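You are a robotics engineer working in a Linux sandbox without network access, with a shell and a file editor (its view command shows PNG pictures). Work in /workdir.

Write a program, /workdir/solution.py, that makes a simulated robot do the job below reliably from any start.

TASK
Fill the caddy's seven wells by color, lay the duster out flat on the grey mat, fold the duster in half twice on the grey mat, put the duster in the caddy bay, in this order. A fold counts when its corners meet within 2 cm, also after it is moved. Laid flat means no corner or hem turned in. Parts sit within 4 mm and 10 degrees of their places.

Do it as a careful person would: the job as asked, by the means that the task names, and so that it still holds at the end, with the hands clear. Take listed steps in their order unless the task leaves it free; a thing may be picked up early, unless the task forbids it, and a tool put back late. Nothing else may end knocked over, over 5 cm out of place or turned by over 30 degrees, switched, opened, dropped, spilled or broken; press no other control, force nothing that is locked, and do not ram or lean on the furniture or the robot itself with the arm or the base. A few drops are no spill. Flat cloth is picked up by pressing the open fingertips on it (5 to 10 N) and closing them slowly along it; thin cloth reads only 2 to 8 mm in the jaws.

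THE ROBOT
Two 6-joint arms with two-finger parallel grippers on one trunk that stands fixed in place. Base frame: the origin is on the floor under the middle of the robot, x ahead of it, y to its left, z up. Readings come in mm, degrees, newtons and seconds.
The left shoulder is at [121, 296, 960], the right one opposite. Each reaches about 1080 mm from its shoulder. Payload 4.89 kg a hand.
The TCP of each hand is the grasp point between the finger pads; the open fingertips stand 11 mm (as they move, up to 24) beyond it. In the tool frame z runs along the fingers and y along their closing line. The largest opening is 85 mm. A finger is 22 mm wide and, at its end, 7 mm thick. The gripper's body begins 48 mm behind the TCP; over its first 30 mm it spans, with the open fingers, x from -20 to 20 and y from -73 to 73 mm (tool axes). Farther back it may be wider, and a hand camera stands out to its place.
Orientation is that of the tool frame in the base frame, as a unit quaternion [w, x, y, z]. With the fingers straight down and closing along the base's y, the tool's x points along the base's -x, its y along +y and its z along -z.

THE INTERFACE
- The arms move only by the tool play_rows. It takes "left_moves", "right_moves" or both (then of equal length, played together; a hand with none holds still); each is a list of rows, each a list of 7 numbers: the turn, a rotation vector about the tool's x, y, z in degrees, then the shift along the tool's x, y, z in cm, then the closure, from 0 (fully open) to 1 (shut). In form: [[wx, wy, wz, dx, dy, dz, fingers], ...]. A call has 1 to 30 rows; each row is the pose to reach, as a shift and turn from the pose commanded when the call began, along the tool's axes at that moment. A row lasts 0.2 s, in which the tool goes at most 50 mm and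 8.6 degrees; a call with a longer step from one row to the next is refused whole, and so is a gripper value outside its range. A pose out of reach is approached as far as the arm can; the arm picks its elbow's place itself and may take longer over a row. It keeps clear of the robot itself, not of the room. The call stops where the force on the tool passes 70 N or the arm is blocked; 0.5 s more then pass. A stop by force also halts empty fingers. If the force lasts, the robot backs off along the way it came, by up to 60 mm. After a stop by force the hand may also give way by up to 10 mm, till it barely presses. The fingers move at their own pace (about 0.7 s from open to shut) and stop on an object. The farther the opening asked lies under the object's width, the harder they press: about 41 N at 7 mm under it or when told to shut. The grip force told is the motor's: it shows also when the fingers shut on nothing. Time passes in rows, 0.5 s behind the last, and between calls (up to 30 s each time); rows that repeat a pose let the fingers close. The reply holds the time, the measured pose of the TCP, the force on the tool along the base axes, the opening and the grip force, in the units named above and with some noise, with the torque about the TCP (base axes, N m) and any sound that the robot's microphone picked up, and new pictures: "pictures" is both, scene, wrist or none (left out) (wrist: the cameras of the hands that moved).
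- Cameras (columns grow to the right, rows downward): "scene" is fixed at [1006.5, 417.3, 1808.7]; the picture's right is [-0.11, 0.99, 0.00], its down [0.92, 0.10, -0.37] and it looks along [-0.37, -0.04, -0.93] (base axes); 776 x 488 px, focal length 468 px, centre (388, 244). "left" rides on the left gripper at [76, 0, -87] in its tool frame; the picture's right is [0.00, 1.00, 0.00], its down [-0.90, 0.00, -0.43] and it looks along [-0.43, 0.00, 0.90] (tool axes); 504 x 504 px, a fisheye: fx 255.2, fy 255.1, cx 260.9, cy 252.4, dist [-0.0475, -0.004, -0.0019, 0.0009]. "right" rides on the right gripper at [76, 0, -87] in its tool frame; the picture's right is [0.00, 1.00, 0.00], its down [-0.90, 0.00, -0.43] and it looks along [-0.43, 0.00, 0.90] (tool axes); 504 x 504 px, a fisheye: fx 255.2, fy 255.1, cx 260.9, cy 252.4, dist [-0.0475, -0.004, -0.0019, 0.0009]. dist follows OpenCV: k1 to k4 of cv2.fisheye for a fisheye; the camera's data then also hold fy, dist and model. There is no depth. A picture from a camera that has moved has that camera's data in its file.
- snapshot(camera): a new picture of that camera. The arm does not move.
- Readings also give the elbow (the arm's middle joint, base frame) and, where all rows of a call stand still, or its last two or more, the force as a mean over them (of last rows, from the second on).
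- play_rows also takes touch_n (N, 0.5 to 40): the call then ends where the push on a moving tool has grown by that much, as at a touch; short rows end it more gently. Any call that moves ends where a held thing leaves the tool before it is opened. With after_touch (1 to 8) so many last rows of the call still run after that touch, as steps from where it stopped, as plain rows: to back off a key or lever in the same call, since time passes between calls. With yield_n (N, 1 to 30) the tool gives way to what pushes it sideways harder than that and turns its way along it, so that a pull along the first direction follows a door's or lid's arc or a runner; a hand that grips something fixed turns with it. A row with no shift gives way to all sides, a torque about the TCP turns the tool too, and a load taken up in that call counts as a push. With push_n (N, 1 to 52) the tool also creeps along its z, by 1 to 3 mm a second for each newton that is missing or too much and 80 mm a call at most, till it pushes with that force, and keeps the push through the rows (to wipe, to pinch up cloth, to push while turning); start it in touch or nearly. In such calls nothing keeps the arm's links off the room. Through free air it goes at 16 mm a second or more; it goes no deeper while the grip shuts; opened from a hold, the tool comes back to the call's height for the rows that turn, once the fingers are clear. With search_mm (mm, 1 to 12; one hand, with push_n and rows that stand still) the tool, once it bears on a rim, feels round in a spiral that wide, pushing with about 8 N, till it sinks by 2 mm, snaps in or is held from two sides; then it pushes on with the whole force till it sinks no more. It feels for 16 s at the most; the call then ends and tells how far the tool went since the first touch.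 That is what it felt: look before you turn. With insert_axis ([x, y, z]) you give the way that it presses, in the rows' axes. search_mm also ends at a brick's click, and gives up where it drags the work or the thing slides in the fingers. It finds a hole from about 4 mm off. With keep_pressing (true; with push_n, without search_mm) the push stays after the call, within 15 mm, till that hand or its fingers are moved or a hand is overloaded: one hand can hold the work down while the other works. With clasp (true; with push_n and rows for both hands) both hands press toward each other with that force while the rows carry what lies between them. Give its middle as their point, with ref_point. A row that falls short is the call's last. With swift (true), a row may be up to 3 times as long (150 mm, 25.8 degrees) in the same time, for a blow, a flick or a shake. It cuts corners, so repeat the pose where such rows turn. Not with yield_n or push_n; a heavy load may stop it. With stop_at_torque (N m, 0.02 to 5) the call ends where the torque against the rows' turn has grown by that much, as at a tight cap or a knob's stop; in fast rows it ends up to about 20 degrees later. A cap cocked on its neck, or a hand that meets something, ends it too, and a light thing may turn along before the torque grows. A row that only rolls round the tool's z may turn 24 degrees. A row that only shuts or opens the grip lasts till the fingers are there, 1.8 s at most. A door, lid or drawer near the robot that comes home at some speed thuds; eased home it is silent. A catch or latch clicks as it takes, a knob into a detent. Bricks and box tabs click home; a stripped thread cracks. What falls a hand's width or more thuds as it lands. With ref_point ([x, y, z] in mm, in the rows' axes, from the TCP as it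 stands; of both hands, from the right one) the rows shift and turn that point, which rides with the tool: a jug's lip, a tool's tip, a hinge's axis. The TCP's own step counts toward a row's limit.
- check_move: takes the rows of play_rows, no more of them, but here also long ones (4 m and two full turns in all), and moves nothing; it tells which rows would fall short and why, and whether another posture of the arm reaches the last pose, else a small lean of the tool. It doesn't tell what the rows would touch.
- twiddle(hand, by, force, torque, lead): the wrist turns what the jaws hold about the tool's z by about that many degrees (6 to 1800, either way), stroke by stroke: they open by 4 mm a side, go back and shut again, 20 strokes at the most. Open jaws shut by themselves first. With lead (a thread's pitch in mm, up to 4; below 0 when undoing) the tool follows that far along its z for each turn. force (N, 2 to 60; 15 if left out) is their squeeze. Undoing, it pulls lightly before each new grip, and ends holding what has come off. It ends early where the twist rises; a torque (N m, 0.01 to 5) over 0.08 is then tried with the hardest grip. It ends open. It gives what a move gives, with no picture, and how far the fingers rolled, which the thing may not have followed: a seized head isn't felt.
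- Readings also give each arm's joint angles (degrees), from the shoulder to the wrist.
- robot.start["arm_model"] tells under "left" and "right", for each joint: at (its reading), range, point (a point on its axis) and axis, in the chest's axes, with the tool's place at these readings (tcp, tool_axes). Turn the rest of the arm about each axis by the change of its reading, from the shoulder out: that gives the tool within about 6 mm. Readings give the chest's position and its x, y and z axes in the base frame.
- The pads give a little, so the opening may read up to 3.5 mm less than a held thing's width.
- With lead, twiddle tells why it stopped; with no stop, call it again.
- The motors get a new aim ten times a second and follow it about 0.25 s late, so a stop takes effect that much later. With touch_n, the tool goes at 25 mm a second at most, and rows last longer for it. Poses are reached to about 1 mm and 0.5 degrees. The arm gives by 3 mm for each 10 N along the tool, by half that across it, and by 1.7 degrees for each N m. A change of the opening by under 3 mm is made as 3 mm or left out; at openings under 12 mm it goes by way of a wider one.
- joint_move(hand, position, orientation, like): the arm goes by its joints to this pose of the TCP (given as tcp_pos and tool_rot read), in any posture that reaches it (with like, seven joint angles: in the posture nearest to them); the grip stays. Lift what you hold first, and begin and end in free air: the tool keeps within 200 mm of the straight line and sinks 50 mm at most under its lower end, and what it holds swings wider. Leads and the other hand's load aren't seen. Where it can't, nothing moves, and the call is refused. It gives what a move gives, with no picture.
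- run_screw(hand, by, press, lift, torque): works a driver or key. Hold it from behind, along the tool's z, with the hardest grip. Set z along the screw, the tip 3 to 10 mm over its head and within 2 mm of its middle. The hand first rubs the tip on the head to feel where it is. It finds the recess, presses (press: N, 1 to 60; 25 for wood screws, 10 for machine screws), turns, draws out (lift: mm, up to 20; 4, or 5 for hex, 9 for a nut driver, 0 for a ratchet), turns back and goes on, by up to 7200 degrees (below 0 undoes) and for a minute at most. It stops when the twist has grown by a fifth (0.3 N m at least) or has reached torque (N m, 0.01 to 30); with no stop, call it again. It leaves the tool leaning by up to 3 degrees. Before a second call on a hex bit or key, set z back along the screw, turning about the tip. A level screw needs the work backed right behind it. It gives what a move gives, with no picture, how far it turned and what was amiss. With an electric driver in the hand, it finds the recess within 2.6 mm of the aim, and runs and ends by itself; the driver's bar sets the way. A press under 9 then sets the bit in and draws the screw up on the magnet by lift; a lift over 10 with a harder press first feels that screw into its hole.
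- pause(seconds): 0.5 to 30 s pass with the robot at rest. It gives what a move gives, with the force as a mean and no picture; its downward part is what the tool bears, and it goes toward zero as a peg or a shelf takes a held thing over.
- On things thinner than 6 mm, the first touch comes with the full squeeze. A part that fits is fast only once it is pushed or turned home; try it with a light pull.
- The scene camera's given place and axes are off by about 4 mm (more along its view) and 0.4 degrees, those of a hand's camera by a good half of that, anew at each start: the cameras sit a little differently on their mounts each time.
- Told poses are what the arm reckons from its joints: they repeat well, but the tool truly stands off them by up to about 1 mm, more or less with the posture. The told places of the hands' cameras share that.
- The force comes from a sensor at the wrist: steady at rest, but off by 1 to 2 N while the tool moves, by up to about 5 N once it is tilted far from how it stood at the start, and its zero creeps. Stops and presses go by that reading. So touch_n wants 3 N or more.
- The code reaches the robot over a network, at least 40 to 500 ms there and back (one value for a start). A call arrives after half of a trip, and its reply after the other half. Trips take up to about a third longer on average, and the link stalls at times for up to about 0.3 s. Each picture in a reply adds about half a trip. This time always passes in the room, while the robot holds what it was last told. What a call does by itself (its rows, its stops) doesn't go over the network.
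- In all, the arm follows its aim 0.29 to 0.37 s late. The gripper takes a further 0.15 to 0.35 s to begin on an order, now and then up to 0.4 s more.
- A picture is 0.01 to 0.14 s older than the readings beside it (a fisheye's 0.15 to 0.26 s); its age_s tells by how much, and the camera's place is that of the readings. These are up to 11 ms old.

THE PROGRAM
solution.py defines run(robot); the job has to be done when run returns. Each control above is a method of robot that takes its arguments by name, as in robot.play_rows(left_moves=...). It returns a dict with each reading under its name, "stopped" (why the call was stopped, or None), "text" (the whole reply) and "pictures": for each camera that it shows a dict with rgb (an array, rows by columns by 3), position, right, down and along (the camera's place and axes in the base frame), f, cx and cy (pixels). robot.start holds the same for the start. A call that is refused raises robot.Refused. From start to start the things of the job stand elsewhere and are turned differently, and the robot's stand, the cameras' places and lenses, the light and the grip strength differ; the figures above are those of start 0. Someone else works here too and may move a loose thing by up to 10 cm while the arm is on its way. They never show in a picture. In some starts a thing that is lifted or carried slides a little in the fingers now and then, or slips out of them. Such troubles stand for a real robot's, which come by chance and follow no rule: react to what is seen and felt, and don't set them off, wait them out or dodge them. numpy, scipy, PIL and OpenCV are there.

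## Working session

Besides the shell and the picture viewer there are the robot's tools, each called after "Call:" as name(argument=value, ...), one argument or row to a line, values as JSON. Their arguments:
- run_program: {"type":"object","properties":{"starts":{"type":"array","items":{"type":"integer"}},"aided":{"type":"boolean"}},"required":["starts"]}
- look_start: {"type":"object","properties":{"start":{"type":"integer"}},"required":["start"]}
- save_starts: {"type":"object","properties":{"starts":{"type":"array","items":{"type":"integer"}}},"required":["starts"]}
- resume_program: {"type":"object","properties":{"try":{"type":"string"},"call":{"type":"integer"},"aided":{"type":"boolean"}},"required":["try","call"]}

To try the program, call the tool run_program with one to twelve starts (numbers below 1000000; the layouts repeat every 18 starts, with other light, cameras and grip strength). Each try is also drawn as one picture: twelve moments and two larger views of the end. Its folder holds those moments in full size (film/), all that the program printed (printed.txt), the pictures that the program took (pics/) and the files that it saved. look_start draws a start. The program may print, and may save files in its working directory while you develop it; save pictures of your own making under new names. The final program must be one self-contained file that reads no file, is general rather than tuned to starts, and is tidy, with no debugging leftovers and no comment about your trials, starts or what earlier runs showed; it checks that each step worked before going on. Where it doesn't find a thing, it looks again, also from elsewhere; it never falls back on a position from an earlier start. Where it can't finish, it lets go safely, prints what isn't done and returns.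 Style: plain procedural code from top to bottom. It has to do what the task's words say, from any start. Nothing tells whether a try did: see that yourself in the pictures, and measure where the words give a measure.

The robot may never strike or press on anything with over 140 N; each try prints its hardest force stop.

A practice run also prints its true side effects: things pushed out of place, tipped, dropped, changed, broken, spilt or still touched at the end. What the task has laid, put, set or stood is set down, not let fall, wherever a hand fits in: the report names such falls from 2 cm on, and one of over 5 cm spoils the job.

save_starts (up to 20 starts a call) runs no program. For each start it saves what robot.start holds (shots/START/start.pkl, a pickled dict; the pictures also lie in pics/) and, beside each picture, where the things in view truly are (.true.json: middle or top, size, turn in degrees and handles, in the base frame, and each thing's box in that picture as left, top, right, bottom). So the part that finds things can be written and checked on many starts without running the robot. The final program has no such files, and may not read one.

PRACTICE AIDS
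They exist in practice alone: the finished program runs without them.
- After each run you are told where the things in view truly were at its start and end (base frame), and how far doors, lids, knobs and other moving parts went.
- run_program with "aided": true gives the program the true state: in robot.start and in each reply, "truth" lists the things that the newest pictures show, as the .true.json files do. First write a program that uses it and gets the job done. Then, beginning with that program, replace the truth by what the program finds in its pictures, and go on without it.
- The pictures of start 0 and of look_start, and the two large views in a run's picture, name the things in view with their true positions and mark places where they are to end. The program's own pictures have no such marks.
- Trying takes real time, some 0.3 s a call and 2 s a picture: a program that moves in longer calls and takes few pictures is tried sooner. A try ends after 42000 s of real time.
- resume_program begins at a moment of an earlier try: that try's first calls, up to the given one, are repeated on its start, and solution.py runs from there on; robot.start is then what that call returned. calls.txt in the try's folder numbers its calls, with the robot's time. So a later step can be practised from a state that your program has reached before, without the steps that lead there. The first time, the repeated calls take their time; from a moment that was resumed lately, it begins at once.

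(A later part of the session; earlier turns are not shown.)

View /workdir/my/a.png

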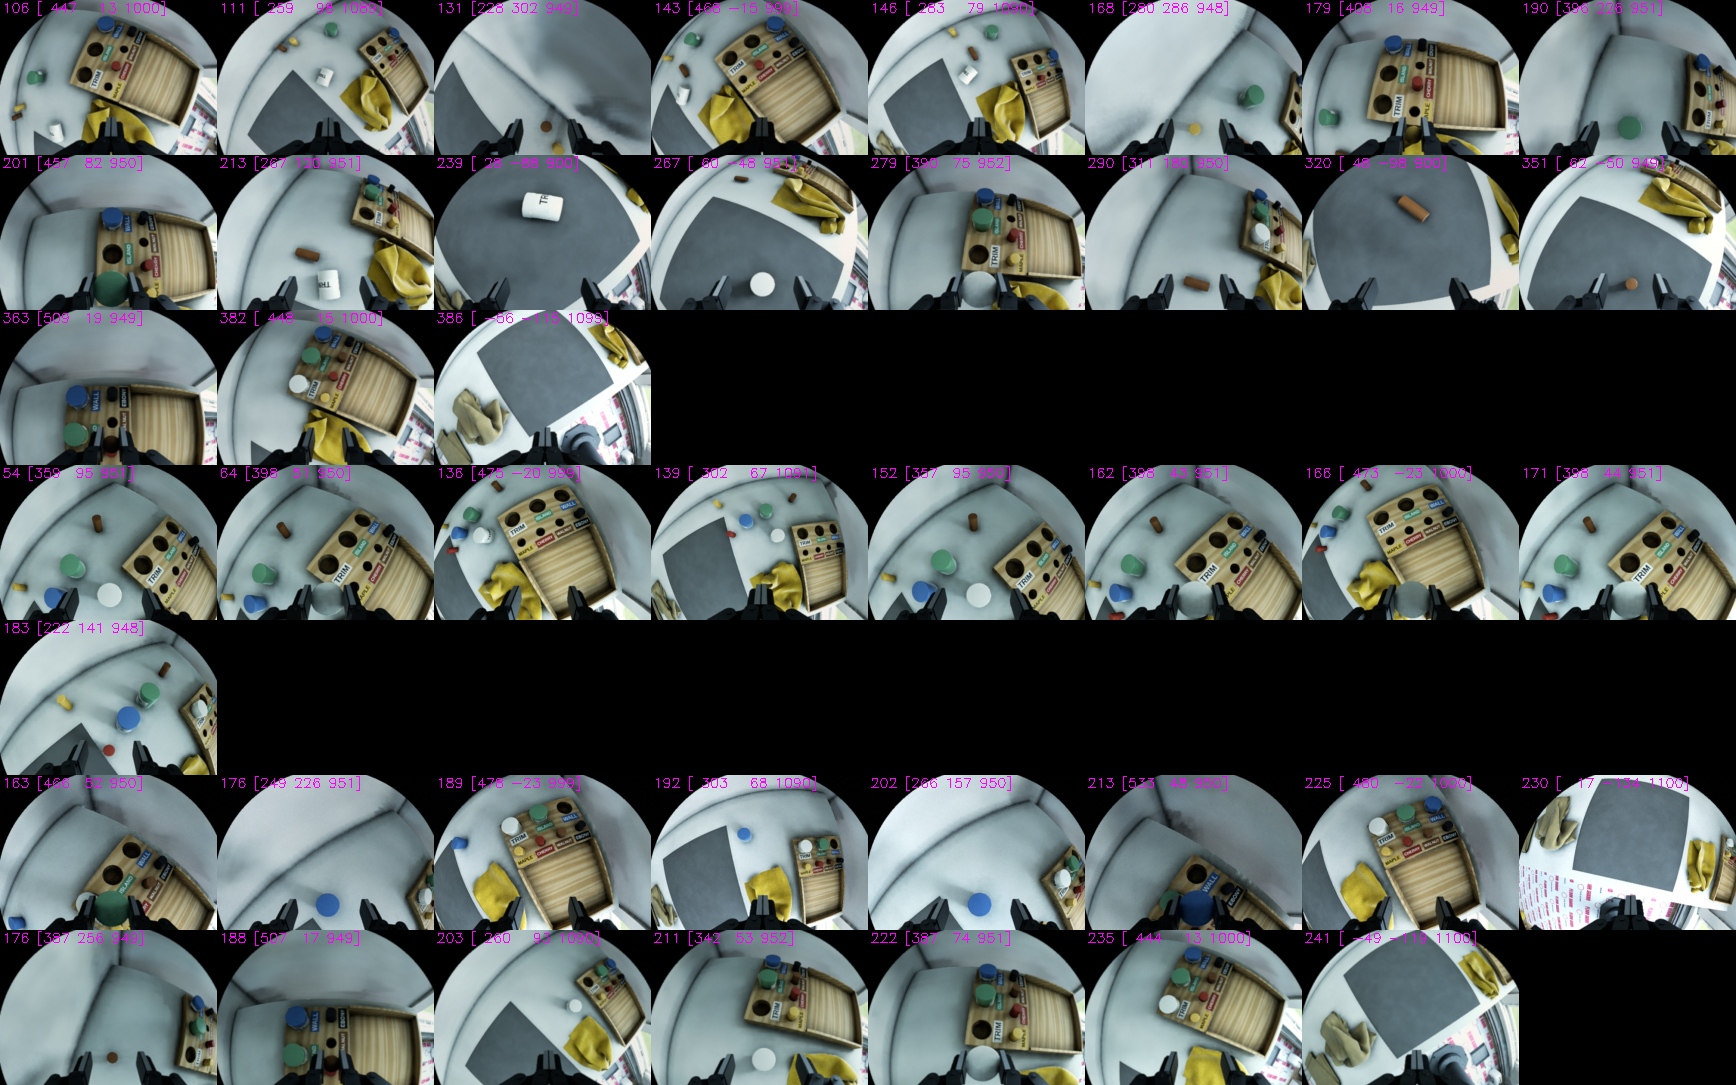

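```bash
cd /workdir/dev; sed -n 1,440p cloth.py
```

```text
# ---------------------------------------------------------------- seeing the duster

SIDE = 298.0                               # of the flat duster
EDGE = -260.0                              # of the bench, from the mat's middle
OVERHANG = 17.0                            # lets the fingers take the duster by its faces
PIN = 21.5                                 # from a fold to the finger that holds the cloth down beside it
CLOSE_LOOK = 915.0                         # height of a hand's camera with its fingers just clear of the parts
NEAREST_PINCH = 385.0                      # to a shoulder: a folded arm doesn't press evenly
LATE, TOO_LATE = 4200.0, 6000.0            # seconds; from the first on a doubtful fold is kept, at the second the job is given up


def late():
    return S['now']['clock'] > LATE


def disc(radius):
    return cv2.getStructuringElement(cv2.MORPH_ELLIPSE, (2 * radius + 1, 2 * radius + 1))


def duster_outline(pic, z=MAT_TOP + 2.0, second=None):
    """Points 1 mm apart round the largest strongly yellow patch of the bench, counter-clockwise; None if there is none.
    A second picture fills in what is out of the first one's view."""
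    grid = plan_grid((130.0, 10.0), (560.0, 330.0), 1.0)
    plan = colours(pic, grid, z)
    yellow = cv2.GaussianBlur(yellowness(np.where(np.isnan(plan), colours(second, grid, z), plan) if second else plan), (0, 0), 1.0)
    if np.sum(yellow > 0.36) < 1500:
        return None
    level = np.percentile(yellow[yellow > 0.36], 75)
    core = cv2.morphologyEx(np.uint8(yellow > 0.66 * level), cv2.MORPH_OPEN, disc(2))
    mask = cv2.morphologyEx(cv2.dilate(core, disc(4)) & (yellow > 0.42 * level), cv2.MORPH_CLOSE, disc(2))
    rings = cv2.findContours(mask, cv2.RETR_EXTERNAL, cv2.CHAIN_APPROX_NONE)[0]
    if not rings:
        return None
    column, row = max(rings, key=cv2.contourArea)[::-1, 0].T
    ring = ndimage.gaussian_filter1d(grid[row, column], 1.5, axis=0, mode='wrap')
    arc = np.cumsum(dist(ring, np.roll(ring, 1, 0)))
    return np.column_stack([np.interp(np.arange(arc[-1]), arc, c, period=arc[-1]) for c in ring.T])


def share(ring):
    """How much of the flat duster an outline covers."""
    return cv2.contourArea(np.float32(ring)) / SIDE ** 2


def cross(a, b):
    return a[..., 0] * b[..., 1] - a[..., 1] * b[..., 0]


def stretch(ring, first, last):
    return np.roll(ring, -first, 0)[:(last - first) % len(ring) + 1]


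def line_through(points):
    along, spot = cv2.fitLine(np.float32(points), cv2.DIST_HUBER, 1.0, 0.01, 0.01).reshape(2, 2).astype(float)
    return spot, along * np.sign(along @ (points[-1] - points[0]) + 1e-9)


def meeting(a, b):
    return a[0] + a[1] * cross(b[0] - a[0], b[1]) / (cross(a[1], b[1]) + 1e-9)


def four_corners(ring):
    """Where the four sides of a roughly square-cornered outline meet, counter-clockwise."""
    marks = np.sort(cv2.convexHull(np.float32(ring[::4]), returnPoints=False)[:, 0]) * 4
    hull = ring[marks]
    spans = cross(hull[None, :, None] - hull[:, None, None], hull[None, None, :] - hull[:, None, None])
    i, j = np.unravel_index((spans.max(2) - spans.min(2)).argmax(), spans.shape[:2])
    marks = np.sort(marks[[i, spans[i, j].argmin(), j, spans[i, j].argmax()]])
    sides = [stretch(ring, a, b) for a, b in zip(marks, np.roll(marks, -1))]
    lines = [line_through(side[len(side) // 12:len(side) - len(side) // 12]) for side in sides]
    return np.array([meeting(lines[k - 1], lines[k]) for k in range(4)])


def side_lengths(ring):
    quad = four_corners(ring)
    return dist(quad, np.roll(quad, -1, 0))


def likely_corners(ring):
    """Points of an outline that may be corners of the cloth: how unlike one each is, its index, and the directions of its two hems."""
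    onward, back = (np.roll(ring, -step, 0) - ring for step in (30, -30))
    angle = np.degrees(np.arctan2(cross(onward, back), np.sum(onward * back, 1))) % 360.0
    found = []
    for k in np.flatnonzero((ndimage.minimum_filter1d(angle, 61, mode='wrap') == angle) & (angle < 135.0)):
        hems = stretch(ring, k + 10, k + 70), stretch(ring, k - 70, k - 10)[::-1]
        lines = [line_through(hem) for hem in hems]
        bent = sum(abs(cross(hem - spot, along)).max() for hem, (spot, along) in zip(hems, lines))
        skew = abs(wrap(bearing(lines[1][1]) - bearing(lines[0][1]) - 90.0))
        found.append((min(bent / 5.0, 2.0) + skew / 15.0 + min(dist(meeting(*lines), ring[k]) / 15.0, 1.5), k, lines[0][1], lines[1][1]))
    return found


def hem_at(pic, spot, outward, reach=30.0):
    """Where the yellow ends on a line through `spot`."""
    grid = plan_grid(spot, (reach, 8.0), 0.5, bearing(outward))
    profile = yellowness(colours(pic, grid, MAT_TOP + 1.0)).mean(0)
    return grid[16, np.convolve(profile, [-1, -1, -1, -1, 0, 1, 1, 1, 1], 'valid').argmax() + 4]


def edge_inside(pic, corner, z):
    """Whether a sharp edge shows near a corner of the folded duster, well inside its outline: a layer that is short or turned in."""
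    sharpest, grain = [], []
    for yaw in range(0, 180, 20):
        grid = plan_grid(corner, (88.0, 88.0), 0.5, yaw)
        plan = np.nan_to_num(colours(pic, grid, z))
        yellow = cv2.GaussianBlur(yellowness(plan), (0, 0), 2.0)
        cloth = cv2.morphologyEx(np.uint8(yellow >= 0.6 * np.percentile(yellow, 95)), cv2.MORPH_CLOSE, disc(5))
        for ring in sorted(cv2.findContours(cloth, cv2.RETR_EXTERNAL, cv2.CHAIN_APPROX_SIMPLE)[0], key=cv2.contourArea)[-1:]:
            cv2.fillConvexPoly(cloth, cv2.convexHull(ring), 1)
        inside = (0.5 * ndimage.distance_transform_edt(cloth & (plan.max(2) > 30.0)) > 13.0) & (dist(grid, corner) < 75.0)
        if not inside.any():
            return True
        bend = abs(ndimage.gaussian_filter(tone(plan[..., :2].mean(2)), (5.0, 2.0), order=(0, 2)))[inside]
        sharpest.append(bend.max())
        grain.append(np.median(bend))
    log('#e%.1f' % (max(sharpest) / np.mean(grain))) #DBG
    return max(sharpest) > 10.5 * np.mean(grain)


def survey():
    """The duster's outline with both hands drawn back; a hand's camera looks at what the scene camera misses."""
    for hand in HANDS + HANDS:
        park(hand)
    scene = snap('scene')
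    ring, spots = duster_outline(scene), np.array([(0.0, -60.0), (300.0, -60.0), (0.0, 160.0), (300.0, 160.0), (-200.0, -150.0)])
    dbg_cloth('survey') #DBG
    if ring is not None:
        half = np.array(scene['rgb'].shape[1::-1]) / 2
        cut = ring[(abs(project(scene, np.insert(ring, 2, MAT_TOP, 1)) - half) > half - 3.0).any(1)]
        if not len(cut) and share(ring) > 0.08:
            return ring
        spots = [(cut if len(cut) else ring).mean(0) - [0.0, 30.0], *spots]
    for spot in spots:
        ring = duster_outline(scene, second=without_hand(look_from(S['lead'], spot, 1100.0, 0.0)))
        park(S['lead'])
        log('# second look') #DBG
        if ring is not None and share(ring) > 0.08:
            return ring
    raise Trouble('the duster is not to be seen')


def view_over(centre, yaw, height):
    """A picture from above, taken along `yaw`, which makes it truest across that line."""
    hand, aside = S['lead'], 0.4 * (height - CLOSE_LOOK)
    views = [(at(centre + side * aside * heading(a), height) - rot(a, 8.0) @ LENS, rot(a, 8.0))
             for side, rot in ((-1.0, reach_rot), (1.0, tool_rot)) for a in (yaw, yaw + 180.0)]
    views = [view for view in views if margin(hand, *view) > 0.0]
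    if views:
        travel(hand, *views[0], 0.0)
    return without_hand(look(hand) if views else look_from(hand, centre, height, 0.0))


# ---------------------------------------------------------------- planning for one or both hands

def tip_pose(tip, R, opening=0.0):
    """The TCP's place with the fingertips over `tip` and their lowest edge at its height."""
    return tip - finger_length(opening) * R[:, 2] + 11.0 * abs(R[2, 0]) * UP


def arm_gap(poses):
    """The least gap between the two arms, taken as chains of balls."""
    chains = []
    for hand, (p, R) in poses.items():
        base, elbow, fore, neck, wrist, _ = posture(hand, p, R)[2]
        side, flange = neck - fore, p - 110.0 * R[:, 2]
        links = [(base + side, elbow + side, 70.0), (elbow, fore, 50.0), (neck, wrist, 50.0),
                 (wrist, flange, 50.0), (flange, p, 30.0), (flange, p + R @ LENS, 30.0)]
        chains.append(np.concatenate([np.linspace([*a, radius], [*b, radius], 12) for a, b, radius in links]))
    a, b = chains[0][:, None], chains[-1]
    return np.min(np.linalg.norm(a[..., :3] - b[:, :3], axis=2) - a[..., 3] - b[:, 3]) if len(chains) > 1 else np.inf


def reaching(hand, tip, R, opening=0.0):
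    """TCP and rotation that bring the fingertips to `tip`, swung outward as far as the reach asks for, and that swing
    (degrees; infinite if none does). Near the bench both fingertips stay at one height."""
    height, outward = tip[2] - MAT_TOP, np.cross(at(tip - shoulder(hand), 0.0), UP)
    pivots = [R[:, 1] * np.sign(R[:, 1] @ outward + 1e-9)] * int(height < 20.0) + [outward] * int(height > 10.0)
    for axis, swing in itertools.product(pivots, range(0, 58, 3)):
        Q = turn(axis, swing) @ R
        if min(margin(hand, tip_pose(tip + rise * UP, Q), Q) for rise in (0.0, 70.0 * (height < 20.0))) > 6.0:
            return tip_pose(tip, Q, opening), Q, swing
    return tip_pose(tip, R, opening), R, np.inf


def splayed(tip, yaw, other):
    """The tool's rotation along `yaw`, leaning away from the other hand's fingertips where they are close."""
    return tool_rot(yaw, np.clip((240.0 - dist(tip, other)) / 5.0, 0.0, 22.0) * np.sign(heading(yaw) @ (other - tip)[:2]))


def plan_ways(ways):
    """Fingertip places and rotations along each hand's way, a list of places and closing directions that begins with the pinch;
    None if the arms can't go there."""
    choices = []
    for (hand, way), other in zip(ways.items(), reversed(ways.values())):
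        choices.append([])
        for side in (90.0, -90.0):
            track = [(tip, splayed(tip, closing + side, near)) for (tip, closing), (near, _) in zip(way, other)]
            poses = [reaching(hand, *stop) for stop in track]
            swings, rolls = np.array([(swing, posture(hand, p, R)[1]) for p, R, swing in poses]).T
            if swings.max() < np.inf and np.all(abs(np.diff(rolls)) < 150.0) and dist(way[0][0], shoulder(hand)) > NEAREST_PINCH:
                above = poses[0][0] + 70.0 * UP, poses[0][1]
                choices[-1].append((swings.max() + 2 * swings[0] + abs(rolls).max() / 10, track, [above] + [stop[:2] for stop in poses]))
    for combination in sorted(itertools.product(*choices), key=lambda c: sum(choice[0] for choice in c)):
        if all(arm_gap(dict(zip(ways, poses))) > 12.0 for poses in zip(*[choice[2] for choice in combination])):
            return dict(zip(ways, [choice[1] for choice in combination]))
    return None


def bar_ways(grips, route):
    """Ways for two hands that hold the ends of a line of cloth. `grips` gives each hand's pinch as place and closing direction,
    `route` the line's middle, height, bearing from the left hand to the right, and length."""
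    ways = {}
    for hand, sign in zip(HANDS, (-0.5, 0.5)):
        xy, closing = grips[hand]
        ways[hand] = [(at(xy, MAT_TOP), closing)]
        across = 90.0 * round(wrap(closing - route[0][2]) / 90.0)
        ways[hand] += [(at(middle + sign * length * heading(yaw), MAT_TOP + z), yaw + across) for middle, z, yaw, length in route]
    return ways


def swung(grips, height, start, yaw):
    """A route that lifts a line of cloth to this height and takes it, turning, to a new place."""
    line = grips['right'][0] - grips['left'][0]
    middle, length = (grips['right'][0] + grips['left'][0]) / 2, np.linalg.norm(line)
    turning = wrap(yaw - bearing(line))
    steps = [(0.0, 60.0), (0.25, height), (0.5, height), (0.75, height), (1.0, height)]
    return [(middle + t * (start - middle), z, bearing(line) + t * turning, length) for t, z in steps]


# ---------------------------------------------------------------- handling cloth

def together(*legs, speed=150.0, **options):
    """Moves hands in step. Each leg gives, by hand, (place, rotation, opening) and the least number of rows."""
    now = {hand: (*pose(hand), S['opening'][hand]) for stops, _ in legs for hand in stops}
    tracks = {hand: [] for hand in now}
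    for stops, rows in legs:
        for hand, old in now.items():
            now[hand] = p, R, _ = [a if b is None else b for a, b in zip(old, (*stops.get(hand, ()), None, None, None))]
            rows = max(rows, np.linalg.norm(p - old[0]) / (0.2 * speed), np.degrees(Rotation.from_matrix(old[1].T @ R).magnitude()) / 8.0)
        for hand in now:
            tracks[hand].append((*now[hand], np.ceil(rows)))
    return play({hand: sample(hand, track, speed) for hand, track in tracks.items()}, **options)


def shifted(hands, shift):
    return {hand: (pose(hand)[0] + shift,) for hand in hands}


def opened(hands, opening):
    return {hand: (None, None, opening) for hand in hands}


def has_cloth(hands):
    return all(0.8 < width(hand) < 18.0 for hand in hands)


def press(grips, opening, push=7.5, floor=MAT_TOP):
    """Sets the open fingertips on the cloth, at a place and with a rotation for each hand."""
    over = lambda z: {hand: (tip_pose(at(xy, floor + z), R, opening), R, opening) for hand, (xy, R) in grips.items()}
    together((over(22.0), 2), (over(7.0), 3))
    together((opened(grips, opening), 7), push_n=push)


def gather(hands, push=7.5):
    """Closes the pressed fingers slowly along the cloth and eases off."""
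    if not together((opened(hands, 0.0), 9), ({}, 2), push_n=push) and 'force' not in (S['now']['stopped'] or ''):
        log('  GATHER CUT', S['now']['text'][:400].replace('\n', ' '), [S['now'][h + '_joint angles'] for h in hands]) #DBG
        together((opened(hands, 0.0), 1), ({}, 3), push_n=push)
    log('  gathered', [(round(force(hand)[2], 1), width(hand)) for hand in hands], S['now']['stopped'] or '') #DBG
    together((shifted(hands, 6.0 * UP), 2), ({}, 2))
    return has_cloth(hands)


def follow(tracks, first, last=None, speed=130.0):
    """Takes the held cloth along a part of the planned tracks, keeping each hand as far off its track as it is now.
    Tells whether the cloth is still in the fingers."""
    off = {hand: track[first - 1][1].T @ at(fingertips(hand) - track[first - 1][0], 0.0) for hand, track in tracks.items()}
    legs = [({hand: reaching(hand, tip + at(R @ off[hand], 0.0), R)[:2] for hand, (tip, R) in zip(tracks, stops)}, 1)
            for stops in zip(*tracks.values())]
    arrived = together(*legs[first:last], speed=speed)
    if not arrived: log('LOST', [width(hand) for hand in HANDS]) #DBG
    return has_cloth(tracks) and (arrived or together(legs[first:last][-1], speed=speed) or has_cloth(tracks))


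def fingertips(hand):
    p, R = pose(hand)
    return p + finger_length(S['opening'][hand]) * R[:, 2]


def hands_apart():
    return dist(fingertips('left'), fingertips('right'))


def rise_clear(hands):
    """Lifts the empty hands off the bench, drawing the right one aside where the arms would meet."""
    together((shifted(hands, 26.0 * UP), 3))
    (p, R), left = pose('right'), pose('left')
    if arm_gap({'left': left, 'right': (p + 70.0 * UP, R)}) < 25.0:
        aside = [p + at(120.0 * heading(yaw), 15.0) for yaw in range(0, 360, 30)]
        move('right', (max(aside, key=lambda q: min(arm_gap({'left': left, 'right': (q, R)}), 3.0 * margin('right', q, R))), R))
    together((shifted(hands, 35.0 * UP), 2))


def let_go(hands, opening=30.0):
    """Lays down whatever still hangs from the hands, opens and rises."""
    laden = [hand for hand in hands if S['opening'][hand] == 0.0 and has_cloth([hand]) and fingertips(hand)[2] > MAT_TOP + 50.0]
    if len(laden) == 1:
        hand, tip = laden[0], fingertips(laden[0])
        park(HANDS[hand == 'left'])
        goals = [reaching(hand, at([20.0, -20.0] + 150.0 * heading(yaw), MAT_TOP + 20.0), pose(hand)[1]) for yaw in range(0, 360, 30)]
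        move(hand, max(goals, key=lambda goal: dist(goal[0], tip) - goal[2])[:2], speed=130.0)
    elif laden:
        together((shifted(laden, (MAT_TOP + 25.0 - min(fingertips(hand)[2] for hand in laden)) * UP), 1), speed=130.0)
    hands = laden or hands
    together((opened(hands, opening), 3), ({}, 2))
    rise_clear(hands)


def iron(strokes, length=85.0, floor=MAT_TOP):
    """Holds the cloth down with one fingertip while the other slides outward over it, turning out what is turned in.
    `strokes` gives, by hand, the place that is held, the outward direction and the tool's rotation."""
    def spread(opening, z):
        return {hand: (tip_pose(at(held + opening / 2 * outward, z[hand]), R, opening), R, opening)
                for hand, (held, outward, R) in strokes.items()}

    together((spread(14.0, dict.fromkeys(strokes, floor + 35.0)), 2))
    press({hand: (held + 7.0 * outward, R) for hand, (held, outward, R) in strokes.items()}, 14.0, 6.0, floor)
    level = {hand: fingertips(hand)[2] - 11.0 * abs(R[2, 0]) for hand, (_, _, R) in strokes.items()}
    together(*[(spread(opening, level), 1) for opening in np.linspace(18.0, length, int(length / 5))], ({}, 2), push_n=6.0)
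    log('  ironed', [(force(h).round().tolist(), width(h)) for h in strokes], S['now']['stopped'] or '') #DBG
    together(({hand: (pose(hand)[0] + 8.0 * UP, None, 85.0) for hand in strokes}, 2))
    together((shifted(strokes, 40.0 * UP), 1))


def level_spot(xy, R, opening, inward):
    """The nearest place inward where both fingertips stand on one side of the mat's edge."""
    for spot in xy + np.arange(0.0, 45.0, 3.0)[:, None] * inward:
        first, second = ((abs(spot + side * (opening / 2 + 3.0) * R[:2, 1]) < MAT_HALF).all() for side in (-1.0, 1.0))
        if first == second:
            return spot
    return xy


def arrive(poses):
    """Brings the hands to their poses one after the other; where the arms would meet on the way, in the other order."""
    for first in (S['lead'], *HANDS):
        order = sorted(poses, key=lambda hand: hand != first)
        if all(travel(hand, *poses[hand]) for hand in order):
            return True
        for hand in order[::-1] + order:
            park(hand)
    return False


def hover(tracks, opening):
    """Brings the hands over the pinches that their tracks begin with."""
    rotation = {hand: reaching(hand, *track[0])[1] for hand, track in tracks.items()}
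    return arrive({hand: (tip_pose(tracks[hand][0][0] + 70.0 * UP, R), R, opening) for hand, R in rotation.items()})


def pinch_corners(tracks, corners, opening):
    """Looks at each corner from close above, corrects the aim by what it sees, and pinches."""
    if not hover(tracks, 85.0):
        return False
    grips = {}
    for hand, (corner, inward) in corners.items():
        ring, R = duster_outline(look(hand)), reaching(hand, *tracks[hand][0])[1]
        near = [] if ring is None else ring[dist(ring, corner) < 28.0]
        if len(near) < 20:
            return False
        seen = near[np.argmin(near @ inward)]
        log('  corner', hand, corner, seen - corner) #DBG
        grips[hand] = level_spot(tracks[hand][0][0][:2] + seen - corner, R, opening, inward), R
    press(grips, opening)
    return gather(list(grips))


# ---------------------------------------------------------------- laying the duster flat

def room_to_pinch(xy):
    """Whether the open fingers find the bench here, clear of the caddy."""
    return not over_caddy(xy, 45.0) and xy[1] > EDGE + 22.0


def tip_grips(ring, toward):
    """Pinches at the likely corners of an outline, those farthest along `toward` first: the corner with its inward direction,
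    and the pinch's place with its closing direction."""
    grips = []
    for _, k, onward, back in sorted(likely_corners(ring), key=lambda c: c[0] - ring[c[1]] @ toward):
        for hem, across in itertools.permutations(sorted((onward, back), key=lambda along: -along @ toward)):
            grips.append(((ring[k], unit(onward + back)), (ring[k] + 31.0 * hem + 13.0 * across, bearing(hem))))
    return [grip for grip in grips if room_to_pinch(grip[1][0])]


def drag_by_corner(grips, goal, ahead, stops):
    """Takes the duster by the first corner that the hand reaches and gets hold of, and draws it along `ahead` to the goal.
    `stops` are places on the way, as their distances before the goal and their heights."""
    hand, missed = S['lead'], []
    for (held, (xy, closing)), turning in itertools.product(grips, (1.0, 0.5, 0.0)):
        trailing = closing + turning * wrap(bearing(-ahead) - bearing(held[1]))
        way = [(at(xy, MAT_TOP), closing), (at(xy + 25.0 * ahead, MAT_TOP + 60.0), closing)]
        way += [(at(goal - short * ahead, MAT_TOP + z), trailing) for short, z in (*stops, (30.0, 65.0), (-5.0, 35.0), (0.0, 18.0))]
        tracks = len(missed) < 3 and closing not in missed and plan_ways({hand: way})
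        if tracks:
            log('drag', held[0], round(closing), stops[0]) #DBG
            pinched = pinch_corners(tracks, {hand: held}, 45.0)
            if pinched:
                follow(tracks, 1)
            let_go([hand], 45.0)
            if pinched:
                return
            missed.append(closing)


def drag_onto_mat(ring):
    """Draws the duster low across the mat by one corner, which opens it out behind."""
    goal = np.array([-140.0, -10.0])
    ahead = unit(goal - ring.mean(0))
    drag_by_corner(tip_grips(ring, ahead / 40.0), goal, ahead, [(0.65 * dist(ring, goal).min(), 70.0)])


def lift_from_bay(ring):
    """Takes the duster back to the mat by a pinch near its last fold."""
    hand, bay = S['lead'], on_caddy(BAY)
    spot = bay + [np.clip(ring[abs(ring[:, 1] - bay[1]) < 10.0, 0].max() - bay[0] - 40.0, 0.0, 40.0), 0.0]
    stops = ((spot, 6.0, 0.0), (spot, 60.0, 0.0), (bay - [30.0, 0.0], 290.0, 0.0), ((260.0, -170.0), 290.0, 45.0),
             ((40.0, -190.0), 250.0, 90.0), ((30.0, -130.0), 150.0, 90.0), ((20.0, 30.0), 80.0, 90.0), ((20.0, 70.0), 20.0, 90.0))
    tracks = plan_ways({hand: [(at(xy, MAT_TOP + z), closing) for xy, z, closing in stops]})
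    log('# lift', bool(tracks)) #DBG
    if tracks and hover(tracks, 43.0):
        press({hand: (spot, reaching(hand, *tracks[hand][0])[1])}, 43.0, floor=WELL_FLOOR + 4.0)
        if gather([hand]):
            follow(tracks, 1)
        let_go([hand], 45.0)


def lay_frame():
    """The bearing from the left hand to the right at which both reach well, and the place for the flat duster."""
```

```bash
cd /workdir/dev; sed -n 440,869p cloth.py
```

```text
    """The bearing from the left hand to the right at which both reach well, and the place for the flat duster."""
    return (-80.0, np.array([14.0, -30.0])) if S['oblique'] else (0.0, np.array([0.0, -42.0]))


def plan_lay(grips, side, span, reach, height):
    """Tracks that hang the duster between the hands, stretch it to `span` and lay it down on the mat to one side,
    with the hands ending `reach` beyond the mat's middle; and the way that it is drawn."""
    yaw, centre = lay_frame()
    ahead = heading(yaw + 90.0 * side)
    end = centre + reach * ahead
    route = swung(grips, height, end - (height - 20.0) * ahead, yaw)
    stops = (height - 20.0, height), (height - 45.0, height - 50.0), (80.0, 80.0), (10.0, 25.0), (0.0, 12.0)
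    route += [(end - back * ahead, z, route[-1][2], span) for back, z in stops]
    return all(room_to_pinch(xy) for xy, _ in grips.values()) and plan_ways(bar_ways(grips, route)), ahead


def hang_and_lay(tracks, held, opening):
    """Pinches two corners, hangs the duster taut between them and lays it down; tells whether it is still held."""
    if not (pinch_corners(tracks, held, opening) and follow(tracks, 1, 6)):
        return False
    together(({hand: reaching(hand, *track[6])[:2] for hand, track in tracks.items()}, 8), touch_n=6.0)
    log('  taut', hands_apart().round(), width('left'), width('right')) #DBG
    for k in range(6, len(tracks['left'])):
        (left, _), (right, _) = stops = [tracks[hand][k] for hand in HANDS]
        tips = (left + right) / 2 + np.outer([-0.5, 0.5], hands_apart() * unit(right - left))
        for hand, (_, R), tip, other in zip(HANDS, stops, tips, tips[::-1]):
            tracks[hand][k] = tip, splayed(tip, bearing(R[:, 1]) - 90.0, other)
    return has_cloth(HANDS) and follow(tracks, 7)


def open_out(ring, folded):
    """Opens a bunched or twice folded duster. Hung from any point, its lowest one is a corner; hung from that, the opposite
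    corner is lowest. Stretched between those two, it falls into a triangle, whose short sides are hems."""
    ahead = heading(-15.0)
    toward = heading(-135.0) / 20.0 if folded else ahead / 100.0
    for _ in range(3):
        drag_by_corner(tip_grips(ring, toward), np.array([255.0, -130.0]), ahead, [(360.0, 250.0), (380.0, 425.0), (365.0, 370.0)])
        ring, toward = survey(), -ahead / 10.0
        log('# rope', round(np.ptp(ring @ ahead))) #DBG
        if np.ptp(ring @ ahead) > 335.0:
            break
    for ends in itertools.product(tip_grips(ring, -ahead / 10.0)[:4], tip_grips(ring, ahead / 10.0)[:4]):
        held, grips = ({hand: end[k] for hand, end in zip(HANDS, ends)} for k in (0, 1))
        tracks, _ = plan_lay(grips, -1, 375.0, 85.0, 240.0)
        if tracks:
            log('# stretch') #DBG
            hang_and_lay(tracks, held, 45.0)
            let_go(HANDS, 45.0)
            break
    ring = survey()
    lay_by_hem(ring, likely_corners(ring))


def lay_hem_down(tracks, ahead):
    """Lets the held hem go, tips it forward and irons it out: first well inside the corners, whose tips would else turn under."""
    ends, S['ironed'] = {hand: fingertips(hand)[:2] for hand in HANDS}, ahead
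    together(({hand: (pose(hand)[0] + at(18.0 * ahead, -5.0), None, 40.0) for hand in HANDS}, 5),
             (shifted(HANDS, at(28.0 * ahead, -5.0)), 3), (shifted(HANDS, at(28.0 * ahead, 35.0)), 2))
    for back, inward in ((55.0, 45.0), (25.0, 10.0)):
        spots = {hand: end + inward * unit(sum(ends.values()) / 2 - end) for hand, end in ends.items()}
        iron({hand: (spot - back * ahead, ahead, reaching(hand, at(spot + 20.0 * ahead, MAT_TOP), tracks[hand][-1][1])[1])
              for hand, spot in spots.items()})
    rise_clear(HANDS)
    for hand in HANDS:
        park(hand, 35.0 * (S['oblique'] and hand == 'left'))


def hem_flaw(ring, a, b):
    """How unlike one whole hem the outline is between two corners. A short one must have a notch, where a pleat ends."""
    chord, hem = ring[b[1]] - ring[a[1]], stretch(ring, a[1], b[1])
    slack, aside = SIDE - np.linalg.norm(chord), cross(hem - hem[0], unit(chord))
    hull = cv2.convexHull(np.float32([*hem, hem.mean(0) + 200.0 * heading(bearing(chord) + 90.0)]))
    notch = max(cv2.pointPolygonTest(hull, tuple(point), True) for point in hem[::3])
    wrong_length = max(slack / np.interp(notch, [4.0, 9.0], [20.0, 100.0]), -slack / 4.0 - 2.0)
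    return a[0] + b[0] + wrong_length + aside.max() / 20.0 + 9.0 * (slack > 175.0)


def hem_grip(corner, along, other):
    """Place and closing direction of a pinch across the hem that leaves a corner by `along`.
    It is farther along at a narrow corner, and at one that is off the bench."""
    inward = heading(bearing(along) + 90.0 * np.sign(cross(along, other)))
    narrow = np.clip((other @ along - 0.35) / 0.35, 0.0, 1.0)
    spots = corner + np.arange(16.0 + 30.0 * narrow, 70.0, 4.0)[:, None] * along + (30.0 - 9.0 * narrow) * inward
    return next(filter(room_to_pinch, spots), spots[0]), bearing(inward)


def lay_by_hem(ring, corners, worst=14.0):
    """Hangs the duster from the two likeliest ends of a hem and lays it on the mat; False if no such hem is in reach.
    Where it can be, it is flipped: drawn over itself, so that the held hem comes to lie on top and can be ironed out."""
    hems = [(hem_flaw(ring, a, b), a, b) for a, b in itertools.permutations(corners, 2)]
    unflipped = 2.5 if share(ring) < 0.75 else worst
    choices = [(flaw + unflipped * (not flipped), a, b, flipped) for flaw, a, b in hems if flaw < worst for flipped in (True, False)]
    for _, a, b, flipped in sorted(choices, key=lambda choice: choice[0]):
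        order = 1 if (ring[b[1]] - ring[a[1]]) @ heading(lay_frame()[0]) > 0.0 else -1
        ends = dict(zip(HANDS, [(ring[a[1]], a[2], a[3]), (ring[b[1]], b[3], b[2])][::order]))
        grips = {hand: hem_grip(*end) for hand, end in ends.items()}
        tracks, ahead = plan_lay(grips, order if flipped else -order, SIDE - 36.0, SIDE / 2 - 55.0, 290.0)
        if tracks:
            log('lay', round(_, 1), ring[a[1]].round(), ring[b[1]].round(), ahead.round(), flipped) #DBG
            held = {hand: (corner, unit(along + other)) for hand, (corner, along, other) in ends.items()}
            if hang_and_lay(tracks, held, 40.0) and flipped and hands_apart() > 225.0:
                lay_hem_down(tracks, ahead)
            else:
                let_go(HANDS, 45.0)
            return True
    return False


def unfold(ring):
    """Hangs the doubled duster from the loose hem of its top layer, which lets the other layer fall away; False if that is out of reach."""
    return lay_by_hem(ring, [(3.0 * (ring[k, 0] > ring[:, 0].mean()), k, *hems) for _, k, *hems in likely_corners(ring)])


def on_mat(ring):
    return bool((abs(ring) < MAT_HALF + 3.0).all())


def corner_lack(ring):
    """The corners that an outline's sides make, and how far it stays from each."""
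    quad = four_corners(ring)
    return quad, np.array([dist(ring, corner).min() for corner in quad])


def bluntness(ring, corner):
    """How much of the outline's tip is missing near this corner, going by the hems right beside it."""
    k = dist(ring, corner).argmin()
    return dist(ring, meeting(line_through(stretch(ring, k - 40, k - 14)), line_through(stretch(ring, k + 14, k + 40)))).min()


def corners_out(ring, slack):
    log('#b%d' % max(bluntness(ring, c) for c in four_corners(ring))) #DBG
    return all(max(lack, bluntness(ring, corner)) < slack for corner, lack in zip(*corner_lack(ring)))


def iron_corners(ring, slack):
    """Irons outward over each corner that is turned in; False if there is none in reach."""
    quad, lacks = corner_lack(ring)
    ironed = False
    for corner, lack in zip(quad[lacks > slack], lacks[lacks > slack]):
        outward = unit(corner - quad.mean(0))
        held, length = corner - (2.0 * lack + 32.0) * outward, min(2.0 * lack + 40.0, 78.0)
        for hand in sorted(HANDS, key=lambda hand: abs(dist(shoulder(hand), held) - 650.0)):
            tracks = plan_ways({hand: [(at(held + along * outward, MAT_TOP), bearing(outward)) for along in (7.0, length / 2)]})
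            if tracks and hover(tracks, 14.0):
                log('#i%d' % lack) #DBG
                iron({hand: (held, outward, max((reaching(hand, *stop) for stop in tracks[hand]), key=lambda found: found[2])[1])}, length)
                rise_clear([hand])
                park(hand)
                ironed = True
                break
    return ironed


def lies_flat(ring, slack):
    if share(ring) < 0.88:
        return False
    quad, lack = corner_lack(ring)
    sides = side_lengths(ring)
    dent = max(cv2.pointPolygonTest(np.float32(quad), tuple(point), True) for point in ring[::5])
    log('flat?', round(share(ring), 3), sides.round(), np.round(lack, 1), round(dent, 1)) #DBG
    return share(ring) > 0.985 - slack / 250.0 and max(SIDE - 8.0 - sides.min(), lack.max() + 1.5, dent - 2.0) < slack and on_mat(ring)


def lay_flat(folded):
    """Drags, hangs and irons the duster till it lies flat on the mat; tells its outline.
    The longer it gets no flatter, the more freely the corners are chosen; once it is nearly flat, the worst ones are taken."""
    chance, widest, stalls, slack, touched_up = np.random.default_rng(int(S['now']['clock'])), 0.0, 0, 10.0, False
    S['ironed'] = np.zeros(2)
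    while S['now']['clock'] < TOO_LATE:
        ring = survey()
        if lies_flat(ring, slack):
            ring = measured(ring, MAT_TOP + 2.0)
            if ring is not None and corners_out(ring, slack + 1.0) and plan_fold(crease_line(ring)):
                return ring
            ring = survey()
        touched_up = not touched_up and share(ring) > 0.92 and on_mat(ring) and iron_corners(ring, slack - 2.0)
        if touched_up:
            continue
        slack = min(slack + 0.5 * (share(ring) > 0.92), 14.0)
        stalls = 0 if share(ring) > widest + 0.03 else stalls + 1
        widest = max(widest, share(ring))
        corners = [((flaw if share(ring) < 0.92 else max(3.0 - flaw, 0.0)) + min(stalls, 2) * chance.random(), *rest)
                   for flaw, *rest in likely_corners(ring)]
        bunched = share(ring) < (0.7 if stalls % 4 == 3 else 0.4 if folded else 0.33)
        if cv2.pointPolygonTest(np.float32(ring), tuple(on_caddy(BAY)), True) > 20.0:
            lift_from_bay(ring)
        elif ring[:, 0].mean() > MAT_HALF[0]:
            drag_onto_mat(ring)
        elif folded and 0.4 < share(ring) < 0.6 and unfold(ring):
            folded = False
        elif bunched or not lay_by_hem(ring, corners, 14.0 if share(ring) > 0.42 else 7.0):
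            open_out(ring, folded)
            widest, folded = 0.0, False
    raise Trouble('the duster does not lie flat')


# ---------------------------------------------------------------- the first fold

def midline(ring, yaw):
    """The middles of the two opposite sides of an outline that lie along `yaw`, in that order."""
    quad = four_corners(ring)
    middles = (quad + np.roll(quad, -1, 0)) / 2
    k = np.argmin(middles @ heading(yaw))
    return middles[k], middles[k - 2]


def measured(ring, z):
    """The duster's outline after a close look along its midline; None where that doesn't agree with `ring`.
    Along the line of sight the place of `ring` is the truer one."""
    near, far = midline(ring, 90.0)
    close = duster_outline(view_over((near + far) / 2, bearing(far - near), 1100.0), z)
    if close is None or abs(share(close) - share(ring)) > 0.08:
        return None
    off = ((near + far) - np.sum(midline(close, 90.0), 0)) / 2
    log('close', round(share(close), 3), side_lengths(close).round(1), four_corners(close).round().astype(int).tolist(), 'off', off.round(1)) #DBG
    return close + (off @ unit(far - near)) * unit(far - near) if np.linalg.norm(off) < 12.0 else None


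def crease_line(ring):
    """The ends of the cloth's own midline. Ironing leaves a low ridge, so the ironed half looks narrower than it is."""
    near, far = midline(ring, 90.0)
    across = heading(bearing(far - near) - 90.0)
    slack = SIDE - 1.0 - 2.0 * np.mean([dist(end, (near + far) / 2) for end in midline(ring, bearing(across))])
    return np.array([near, far]) + np.clip(slack / 2, 0.0, 5.0) * round(S['ironed'] @ across) * across


def plan_fold(line):
    """Tracks that lift the duster by this line, trail its halves to the right and lay it down with one end over the bench's edge."""
    along, end = unit(line[1] - line[0]), np.array([188.0 if S['oblique'] else 110.0, EDGE - OVERHANG + dist(*line) / 2])
    stops = (265.0, 30.0, 124.0), (150.0, 30.0, 106.0), (105.0, 0.0, 93.0), (20.0, 0.0, 22.0), (0.0, 0.0, 12.0)
    for inside, far in itertools.product((25.0, 40.0, 55.0), sorted(HANDS, key=lambda hand: hand != S['lead'])):
        grips = {hand: (line[1] - inside * along if hand == far else line[0] + inside * along, bearing(along) + 90.0) for hand in HANDS}
        route = swung(grips, 165.0, end + [-270.0, 30.0], -90.0 if far == 'left' else 90.0)
        route += [(end + [-back, inward], z, *route[-1][2:]) for back, inward, z in stops]
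        tracks = plan_ways(bar_ways(grips, route))
        if tracks:
            log('  plan', inside, far) #DBG
            return tracks
    return None


def fold_once(ring):
    """Doubles the flat duster by hanging it from its midline. A thick pinch has taken more of one half and is let go."""
    line = crease_line(ring)
    log('fold 1', *line, 'mid', *midline(ring, 90.0), 'ironed', S['ironed'].round(1)); dbg_cloth('flat') #DBG
    tracks = plan_fold(line)
    for hand in HANDS:
        park(hand)
    if hover(tracks, 43.0):
        press({hand: (track[0][0], reaching(hand, *track[0])[1]) for hand, track in tracks.items()}, 43.0)
        if gather(HANDS) and max(map(width, HANDS)) < 5.9:
            follow(tracks, 1)
        let_go(HANDS)


def lies_folded(ring, long_side):
    """Whether an outline is that of the duster folded with its layers on one another: a layer that is off sticks out."""
    if abs(share(ring) * 2.0 * SIDE / long_side - 1.0) > 0.2:
        return False
    quad, lack = corner_lack(ring)
    excess = np.sort(side_lengths(ring)) - [SIDE / 2, SIDE / 2, long_side, long_side]
    dent = max(abs(cv2.pointPolygonTest(np.float32(quad), tuple(point), True)) for point in ring[::5])
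    log('folded?', round(share(ring), 3), excess.round(1), lack.round(1), round(dent, 1)); dbg_save(long_side, ring) #DBG
    return excess.max() < 21.0 and excess[-1] * (long_side == SIDE) < 5.0 and excess.min() > -22.0 and lack.max() < 17.0 and dent < 15.0


# ---------------------------------------------------------------- the second fold

def face_rot(hand, tilt):
    """Fingers slanting down toward the bench, one above the other; wrist and camera keep away from the other hand."""
    return turn([1.0, 0.0, 0.0], tilt) @ tool_rot(0.0 if hand == 'left' else 180.0, 7.0)


def jaw_pose(tip, R, opening=0.0):
    """TCP, rotation and opening with the end of the lower finger's pad at `tip`."""
    return np.asarray(tip, float) + opening / 2 * np.sign(R[1, 1]) * R[:, 1] - finger_length(opening) * R[:, 2], R, opening


def face_leg(xs, ys, z, tilt):
    """A leg that brings the shut fingertips of both hands to these places, slanting as much more as the reach asks for."""
    stops = {}
    for hand, x, y in zip(HANDS, xs, np.broadcast_to(ys, 2)):
        slants = [jaw_pose([x, y, MAT_TOP + z], face_rot(hand, slant)) for slant in np.arange(tilt, 61.0, 3.0)]
        stops[hand] = next((stop for stop in slants if margin(hand, *stop[:2]) > 6.0), slants[-1])
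    return stops, 1


def edge_poses(xs, out, z, opening):
    """Poses with the lower fingertips at these places along the bench's edge, so far out from it and so high over it."""
    return {hand: jaw_pose([x, EDGE - out, TABLE + z], face_rot(hand, 50.0 if S['oblique'] else 60.0), opening) for hand, x in zip(HANDS, xs)}


def take_overhang(xs):
    """Brings a finger of each hand up under the cloth that juts over the bench's edge and closes the other one on it."""
    stop = lambda *place: edge_poses(xs, *place)
    together((stop(35.0, -36.0, 85.0), 2))
    for out in (2.8, 5.5):
        together((stop(out, -36.0, 85.0), 4), ({}, 1))
        if together((stop(out, -12.0, 85.0), 8), touch_n=6.0):
            together((stop(out, 5.0, 85.0), 3), ({}, 1), *[(stop(3.5, 5.0, w), 1) for w in np.linspace(76.0, 0.0, 10)], ({}, 3))
            log('# faces', [width(hand) for hand in HANDS], out) #DBG
            return all(1.2 < width(hand) < 5.5 for hand in HANDS)
    together((stop(35.0, -36.0, 85.0), 2), (stop(35.0, 20.0, 85.0), 2))
    return False


def slip_out():
    """Lifts the upper fingers off the cloth and draws the lower ones out from under it."""
    held = {hand: (fingertips(hand), pose(hand)[1]) for hand in HANDS}
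    stop = lambda back, up: {hand: jaw_pose(tip + [0.0, -back, up], R, 16.0) for hand, (tip, R) in held.items()}
    together((stop(0.0, 0.0), 3), ({}, 2), (stop(24.0, 3.0), 5), (stop(50.0, 80.0), 2))


def trailing_corner(pic, x, outward):
    """The near corner, on the side toward `outward`, of the cloth that trails from the hands."""
    end = hem_at(pic, [x, -193.0] - 20.0 * outward, heading(-90.0), 45.0)
    side = hem_at(pic, end + 35.0 * outward + [0.0, 18.0], outward, 35.0)
    return np.array([side[0], hem_at(pic, np.array([side[0], end[1]]) - 14.0 * outward, heading(-90.0), 15.0)[1]])


def bring_end_back(xs, sides):
    """Lays the held end of the duster on the one that trails under it and lets go.
    False where that one, seen from below now, isn't even, or where a layer ends too far beyond it."""
    halfway = face_leg(xs, -108.0, 80.0, 15.0)
    together(halfway, ({}, 3), speed=100.0)
    pics = [snap(hand) for hand in HANDS]
    corners = np.array([trailing_corner(pic, x, heading(yaw)) for pic, x, yaw in zip(pics, xs, (180.0, 0.0))])
    log('  trailing', corners.round(1).tolist()); dbg_cloth('back') #DBG
    xs, ys = xs + np.mean(corners[:, 0] - sides) - 5.0, corners[:, 1] + 14.0
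    together(face_leg(xs, ys + 15.0, 25.0, 40.0), face_leg(xs, ys, 11.0, 45.0), ({}, 2), speed=80.0)
    slip_out()
    together(halfway, ({}, 3))
    beyond = corners[0, 1] - trailing_corner(snap('left'), xs[0], heading(180.0))[1]
    log('# beyond', round(beyond, 1)) #DBG
    return late() or (beyond < 20.0 and not edge_inside(pics[0], corners[0], MAT_TOP + 3.0))


def fold_again(ring):
    """Takes the doubled duster by its jutting end, wipes it over the bench's edge onto the mat and brings that end back onto the other.
    False where it has to be laid out anew."""
    band = ring[abs(ring[:, 1] - EDGE - 8.0) < 8.0]
    if len(band) < 20 or abs(np.ptp(band[:, 0]) - SIDE / 2) > 25.0:
        return False
    sides = np.array([band[:, 0].min(), band[:, 0].max()])
    xs = sides + [16.0, -16.0]
    overhangs = 1.25 * (EDGE - np.array([ring[abs(ring[:, 0] - x) < 10.0, 1].min() for x in xs]))
    log('# over', overhangs.round()) #DBG
    park(S['lead'])
    if not (abs(overhangs - 20.0).max() < 11.0 and overhangs[1] - overhangs[0] < 9.5 and arrive(edge_poses(xs, 35.0, 70.0, 85.0))):
        return False
    gripped = take_overhang(xs)
    if gripped:
        dbg_cloth('gripped', 'left') #DBG
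        aside = min(0.0, MAT_HALF[0] - 18.0 - sides[1])
        way = [(EDGE - 30.0, 290.0, 15.0), (EDGE - 42.0, 290.0, 15.0), (EDGE - 38.0, 170.0, 15.0), (EDGE - 38.0, 170.0, 15.0),
               (-180.0, 100.0, 15.0), (-50.0, 100.0, 21.0), (32.0, 108.0, 27.0)]
        together(face_leg(xs, EDGE - 5.0, 40.0, 45.0), *[face_leg(xs + aside, *stop) for stop in way], ({}, 2), speed=140.0)
        if has_cloth(HANDS):
            return bring_end_back(xs + aside, sides + aside)
        together(face_leg(xs + aside, *way[-1]), face_leg(xs + aside, 32.0, 15.0, 45.0), speed=140.0)
    slip_out()
    return not gripped


# ---------------------------------------------------------------- stowing

def scoop(hand, fold, outward, R):
    """Holds the folded duster down with one fingertip near its fold, while the other slides on the mat and turns the fold up against it.
    Tells whether the fingers hold just the four layers; where they don't, the next try takes a wider or a narrower flap."""
    def stop(opening, z):
        Q = turn(np.cross(UP, at(outward, 0.0)), np.degrees(4.0 / (max(opening, 12.0) + 7.0))) @ R
        return tip_pose(at(fold - flap * outward, z), Q, opening) + opening / 2 * np.sign(Q[:2, 1] @ outward) * Q[:, 1], Q, opening

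    flap, span, push = S['flap'], S['flap'] + 17.0, 17.0
    travel(hand, *stop(span, MAT_TOP + 70.0))
    expected, fold = fold, hem_at(look(hand), fold, outward)
    log('# fold seen', round((fold - expected) @ outward, 1), flap) #DBG
    if dist(fold, expected) > 10.0:
        return False
    move(hand, stop(span, MAT_TOP + 26.0), (*stop(span, MAT_TOP + 9.0), 3))
    move(hand, (None, None, None, 8), push_n=push)
    z = pose(hand)[0][2] - stop(span, 0.0)[0][2]
    move(hand, *[stop(opening, z) for opening in np.arange(span - 3.5, 11.0, -3.5)], stop(0.0, z), (None, None, None, 4), push_n=push)
    taken = width(hand)
    move(hand, (pose(hand)[0] + 9.0 * UP, None, None, 2), (None, None, None, 2))
    log('  scooped %s>%s' % (taken, width(hand))); dbg_cloth('scooped', hand) #DBG
    S['flap'] = flap + 3.0 * np.sign(8.5 - taken)
    return width(hand) > 2.2 and taken < 8.5


def stow(ring):
    """Takes the folded duster by the middle of its last fold, swings it round on the mat and draws it over the wall into the bay.
    It never hangs free, which would let its layers part. Tells whether it got as far as the caddy."""
    hand, (loose, fold) = S['lead'], midline(ring, 90.0)
    sight_caddy(hand)
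    closing, yaw = bearing(fold - loose), (S['caddy'][1] + 45.0) % 90.0 - 45.0
    outward, pivot = heading(closing), loose + SIDE / 4 * heading(closing - 90.0)
    arm = axes(closing) @ (fold - PIN * outward - pivot)
    swing = zip(np.linspace(closing, yaw + 10.0, 7), np.linspace(0.0, 12.0, 7), [0.0] + [14.0] * 5 + [22.0])
    way = [(at(pivot + (arm + [onward, 0.0]) @ axes(angle), MAT_TOP + z), angle) for angle, onward, z in swing]
    lay = (-140.0, 70.0), (-10.0, 70.0), (46.0, 45.0), (58.0, 22.0), (56.0, 12.0)
    way += [(at(on_caddy(BAY) + step * heading(yaw), WELL_FLOOR + z), yaw) for step, z in lay]
    tracks = plan_ways({hand: way}) if room_to_pinch(fold) else None
    log('stow', bool(tracks)); dbg_cloth('packet') #DBG
    if not tracks:
        return False
    if scoop(hand, fold, outward, reaching(hand, *tracks[hand][0])[1]):
        follow(tracks, 1, speed=80.0)
    there = over_caddy(fingertips(hand)[:2])
    let_go([hand], 24.0 if there else PIN + 10.0)
    return there


def well_folded(ring, long_side, toward, z):
    """Checks the folded duster's outline, then looks closely at its loose corner, which lies `toward` from its middle."""
    if ring is None or late() or not lies_folded(ring, long_side):
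        return ring is not None and late()
    quad = four_corners(ring)
    corner = quad[np.argmax(quad @ heading(toward))]
    pic = view_over(corner - 21.0 * heading(toward), 90.0, CLOSE_LOOK)
    dbg_save('close%d' % toward if z != MAT_TOP + 3.0 else 'doubled', ring, pic) #DBG
    return not edge_inside(pic, corner, z)


def in_bay():
    """The duster's outline if it lies inside the bay, else None."""
    ring = duster_outline(view_over(on_caddy(BAY), 90.0, 965.0), WELL_FLOOR + 6.0)
    dbg_cloth('stowed') #DBG
    if ring is not None: log('# bay', side_lengths(ring).round(), ((ring - on_caddy(BAY)) @ axes(S['caddy'][1]).T).min(0), ((ring - on_caddy(BAY)) @ axes(S['caddy'][1]).T).max(0)) #DBG
    return ring if ring is not None and abs((ring - on_caddy(BAY)) @ axes(S['caddy'][1]).T).max() < BAY_HALF + 10.0 else None
```

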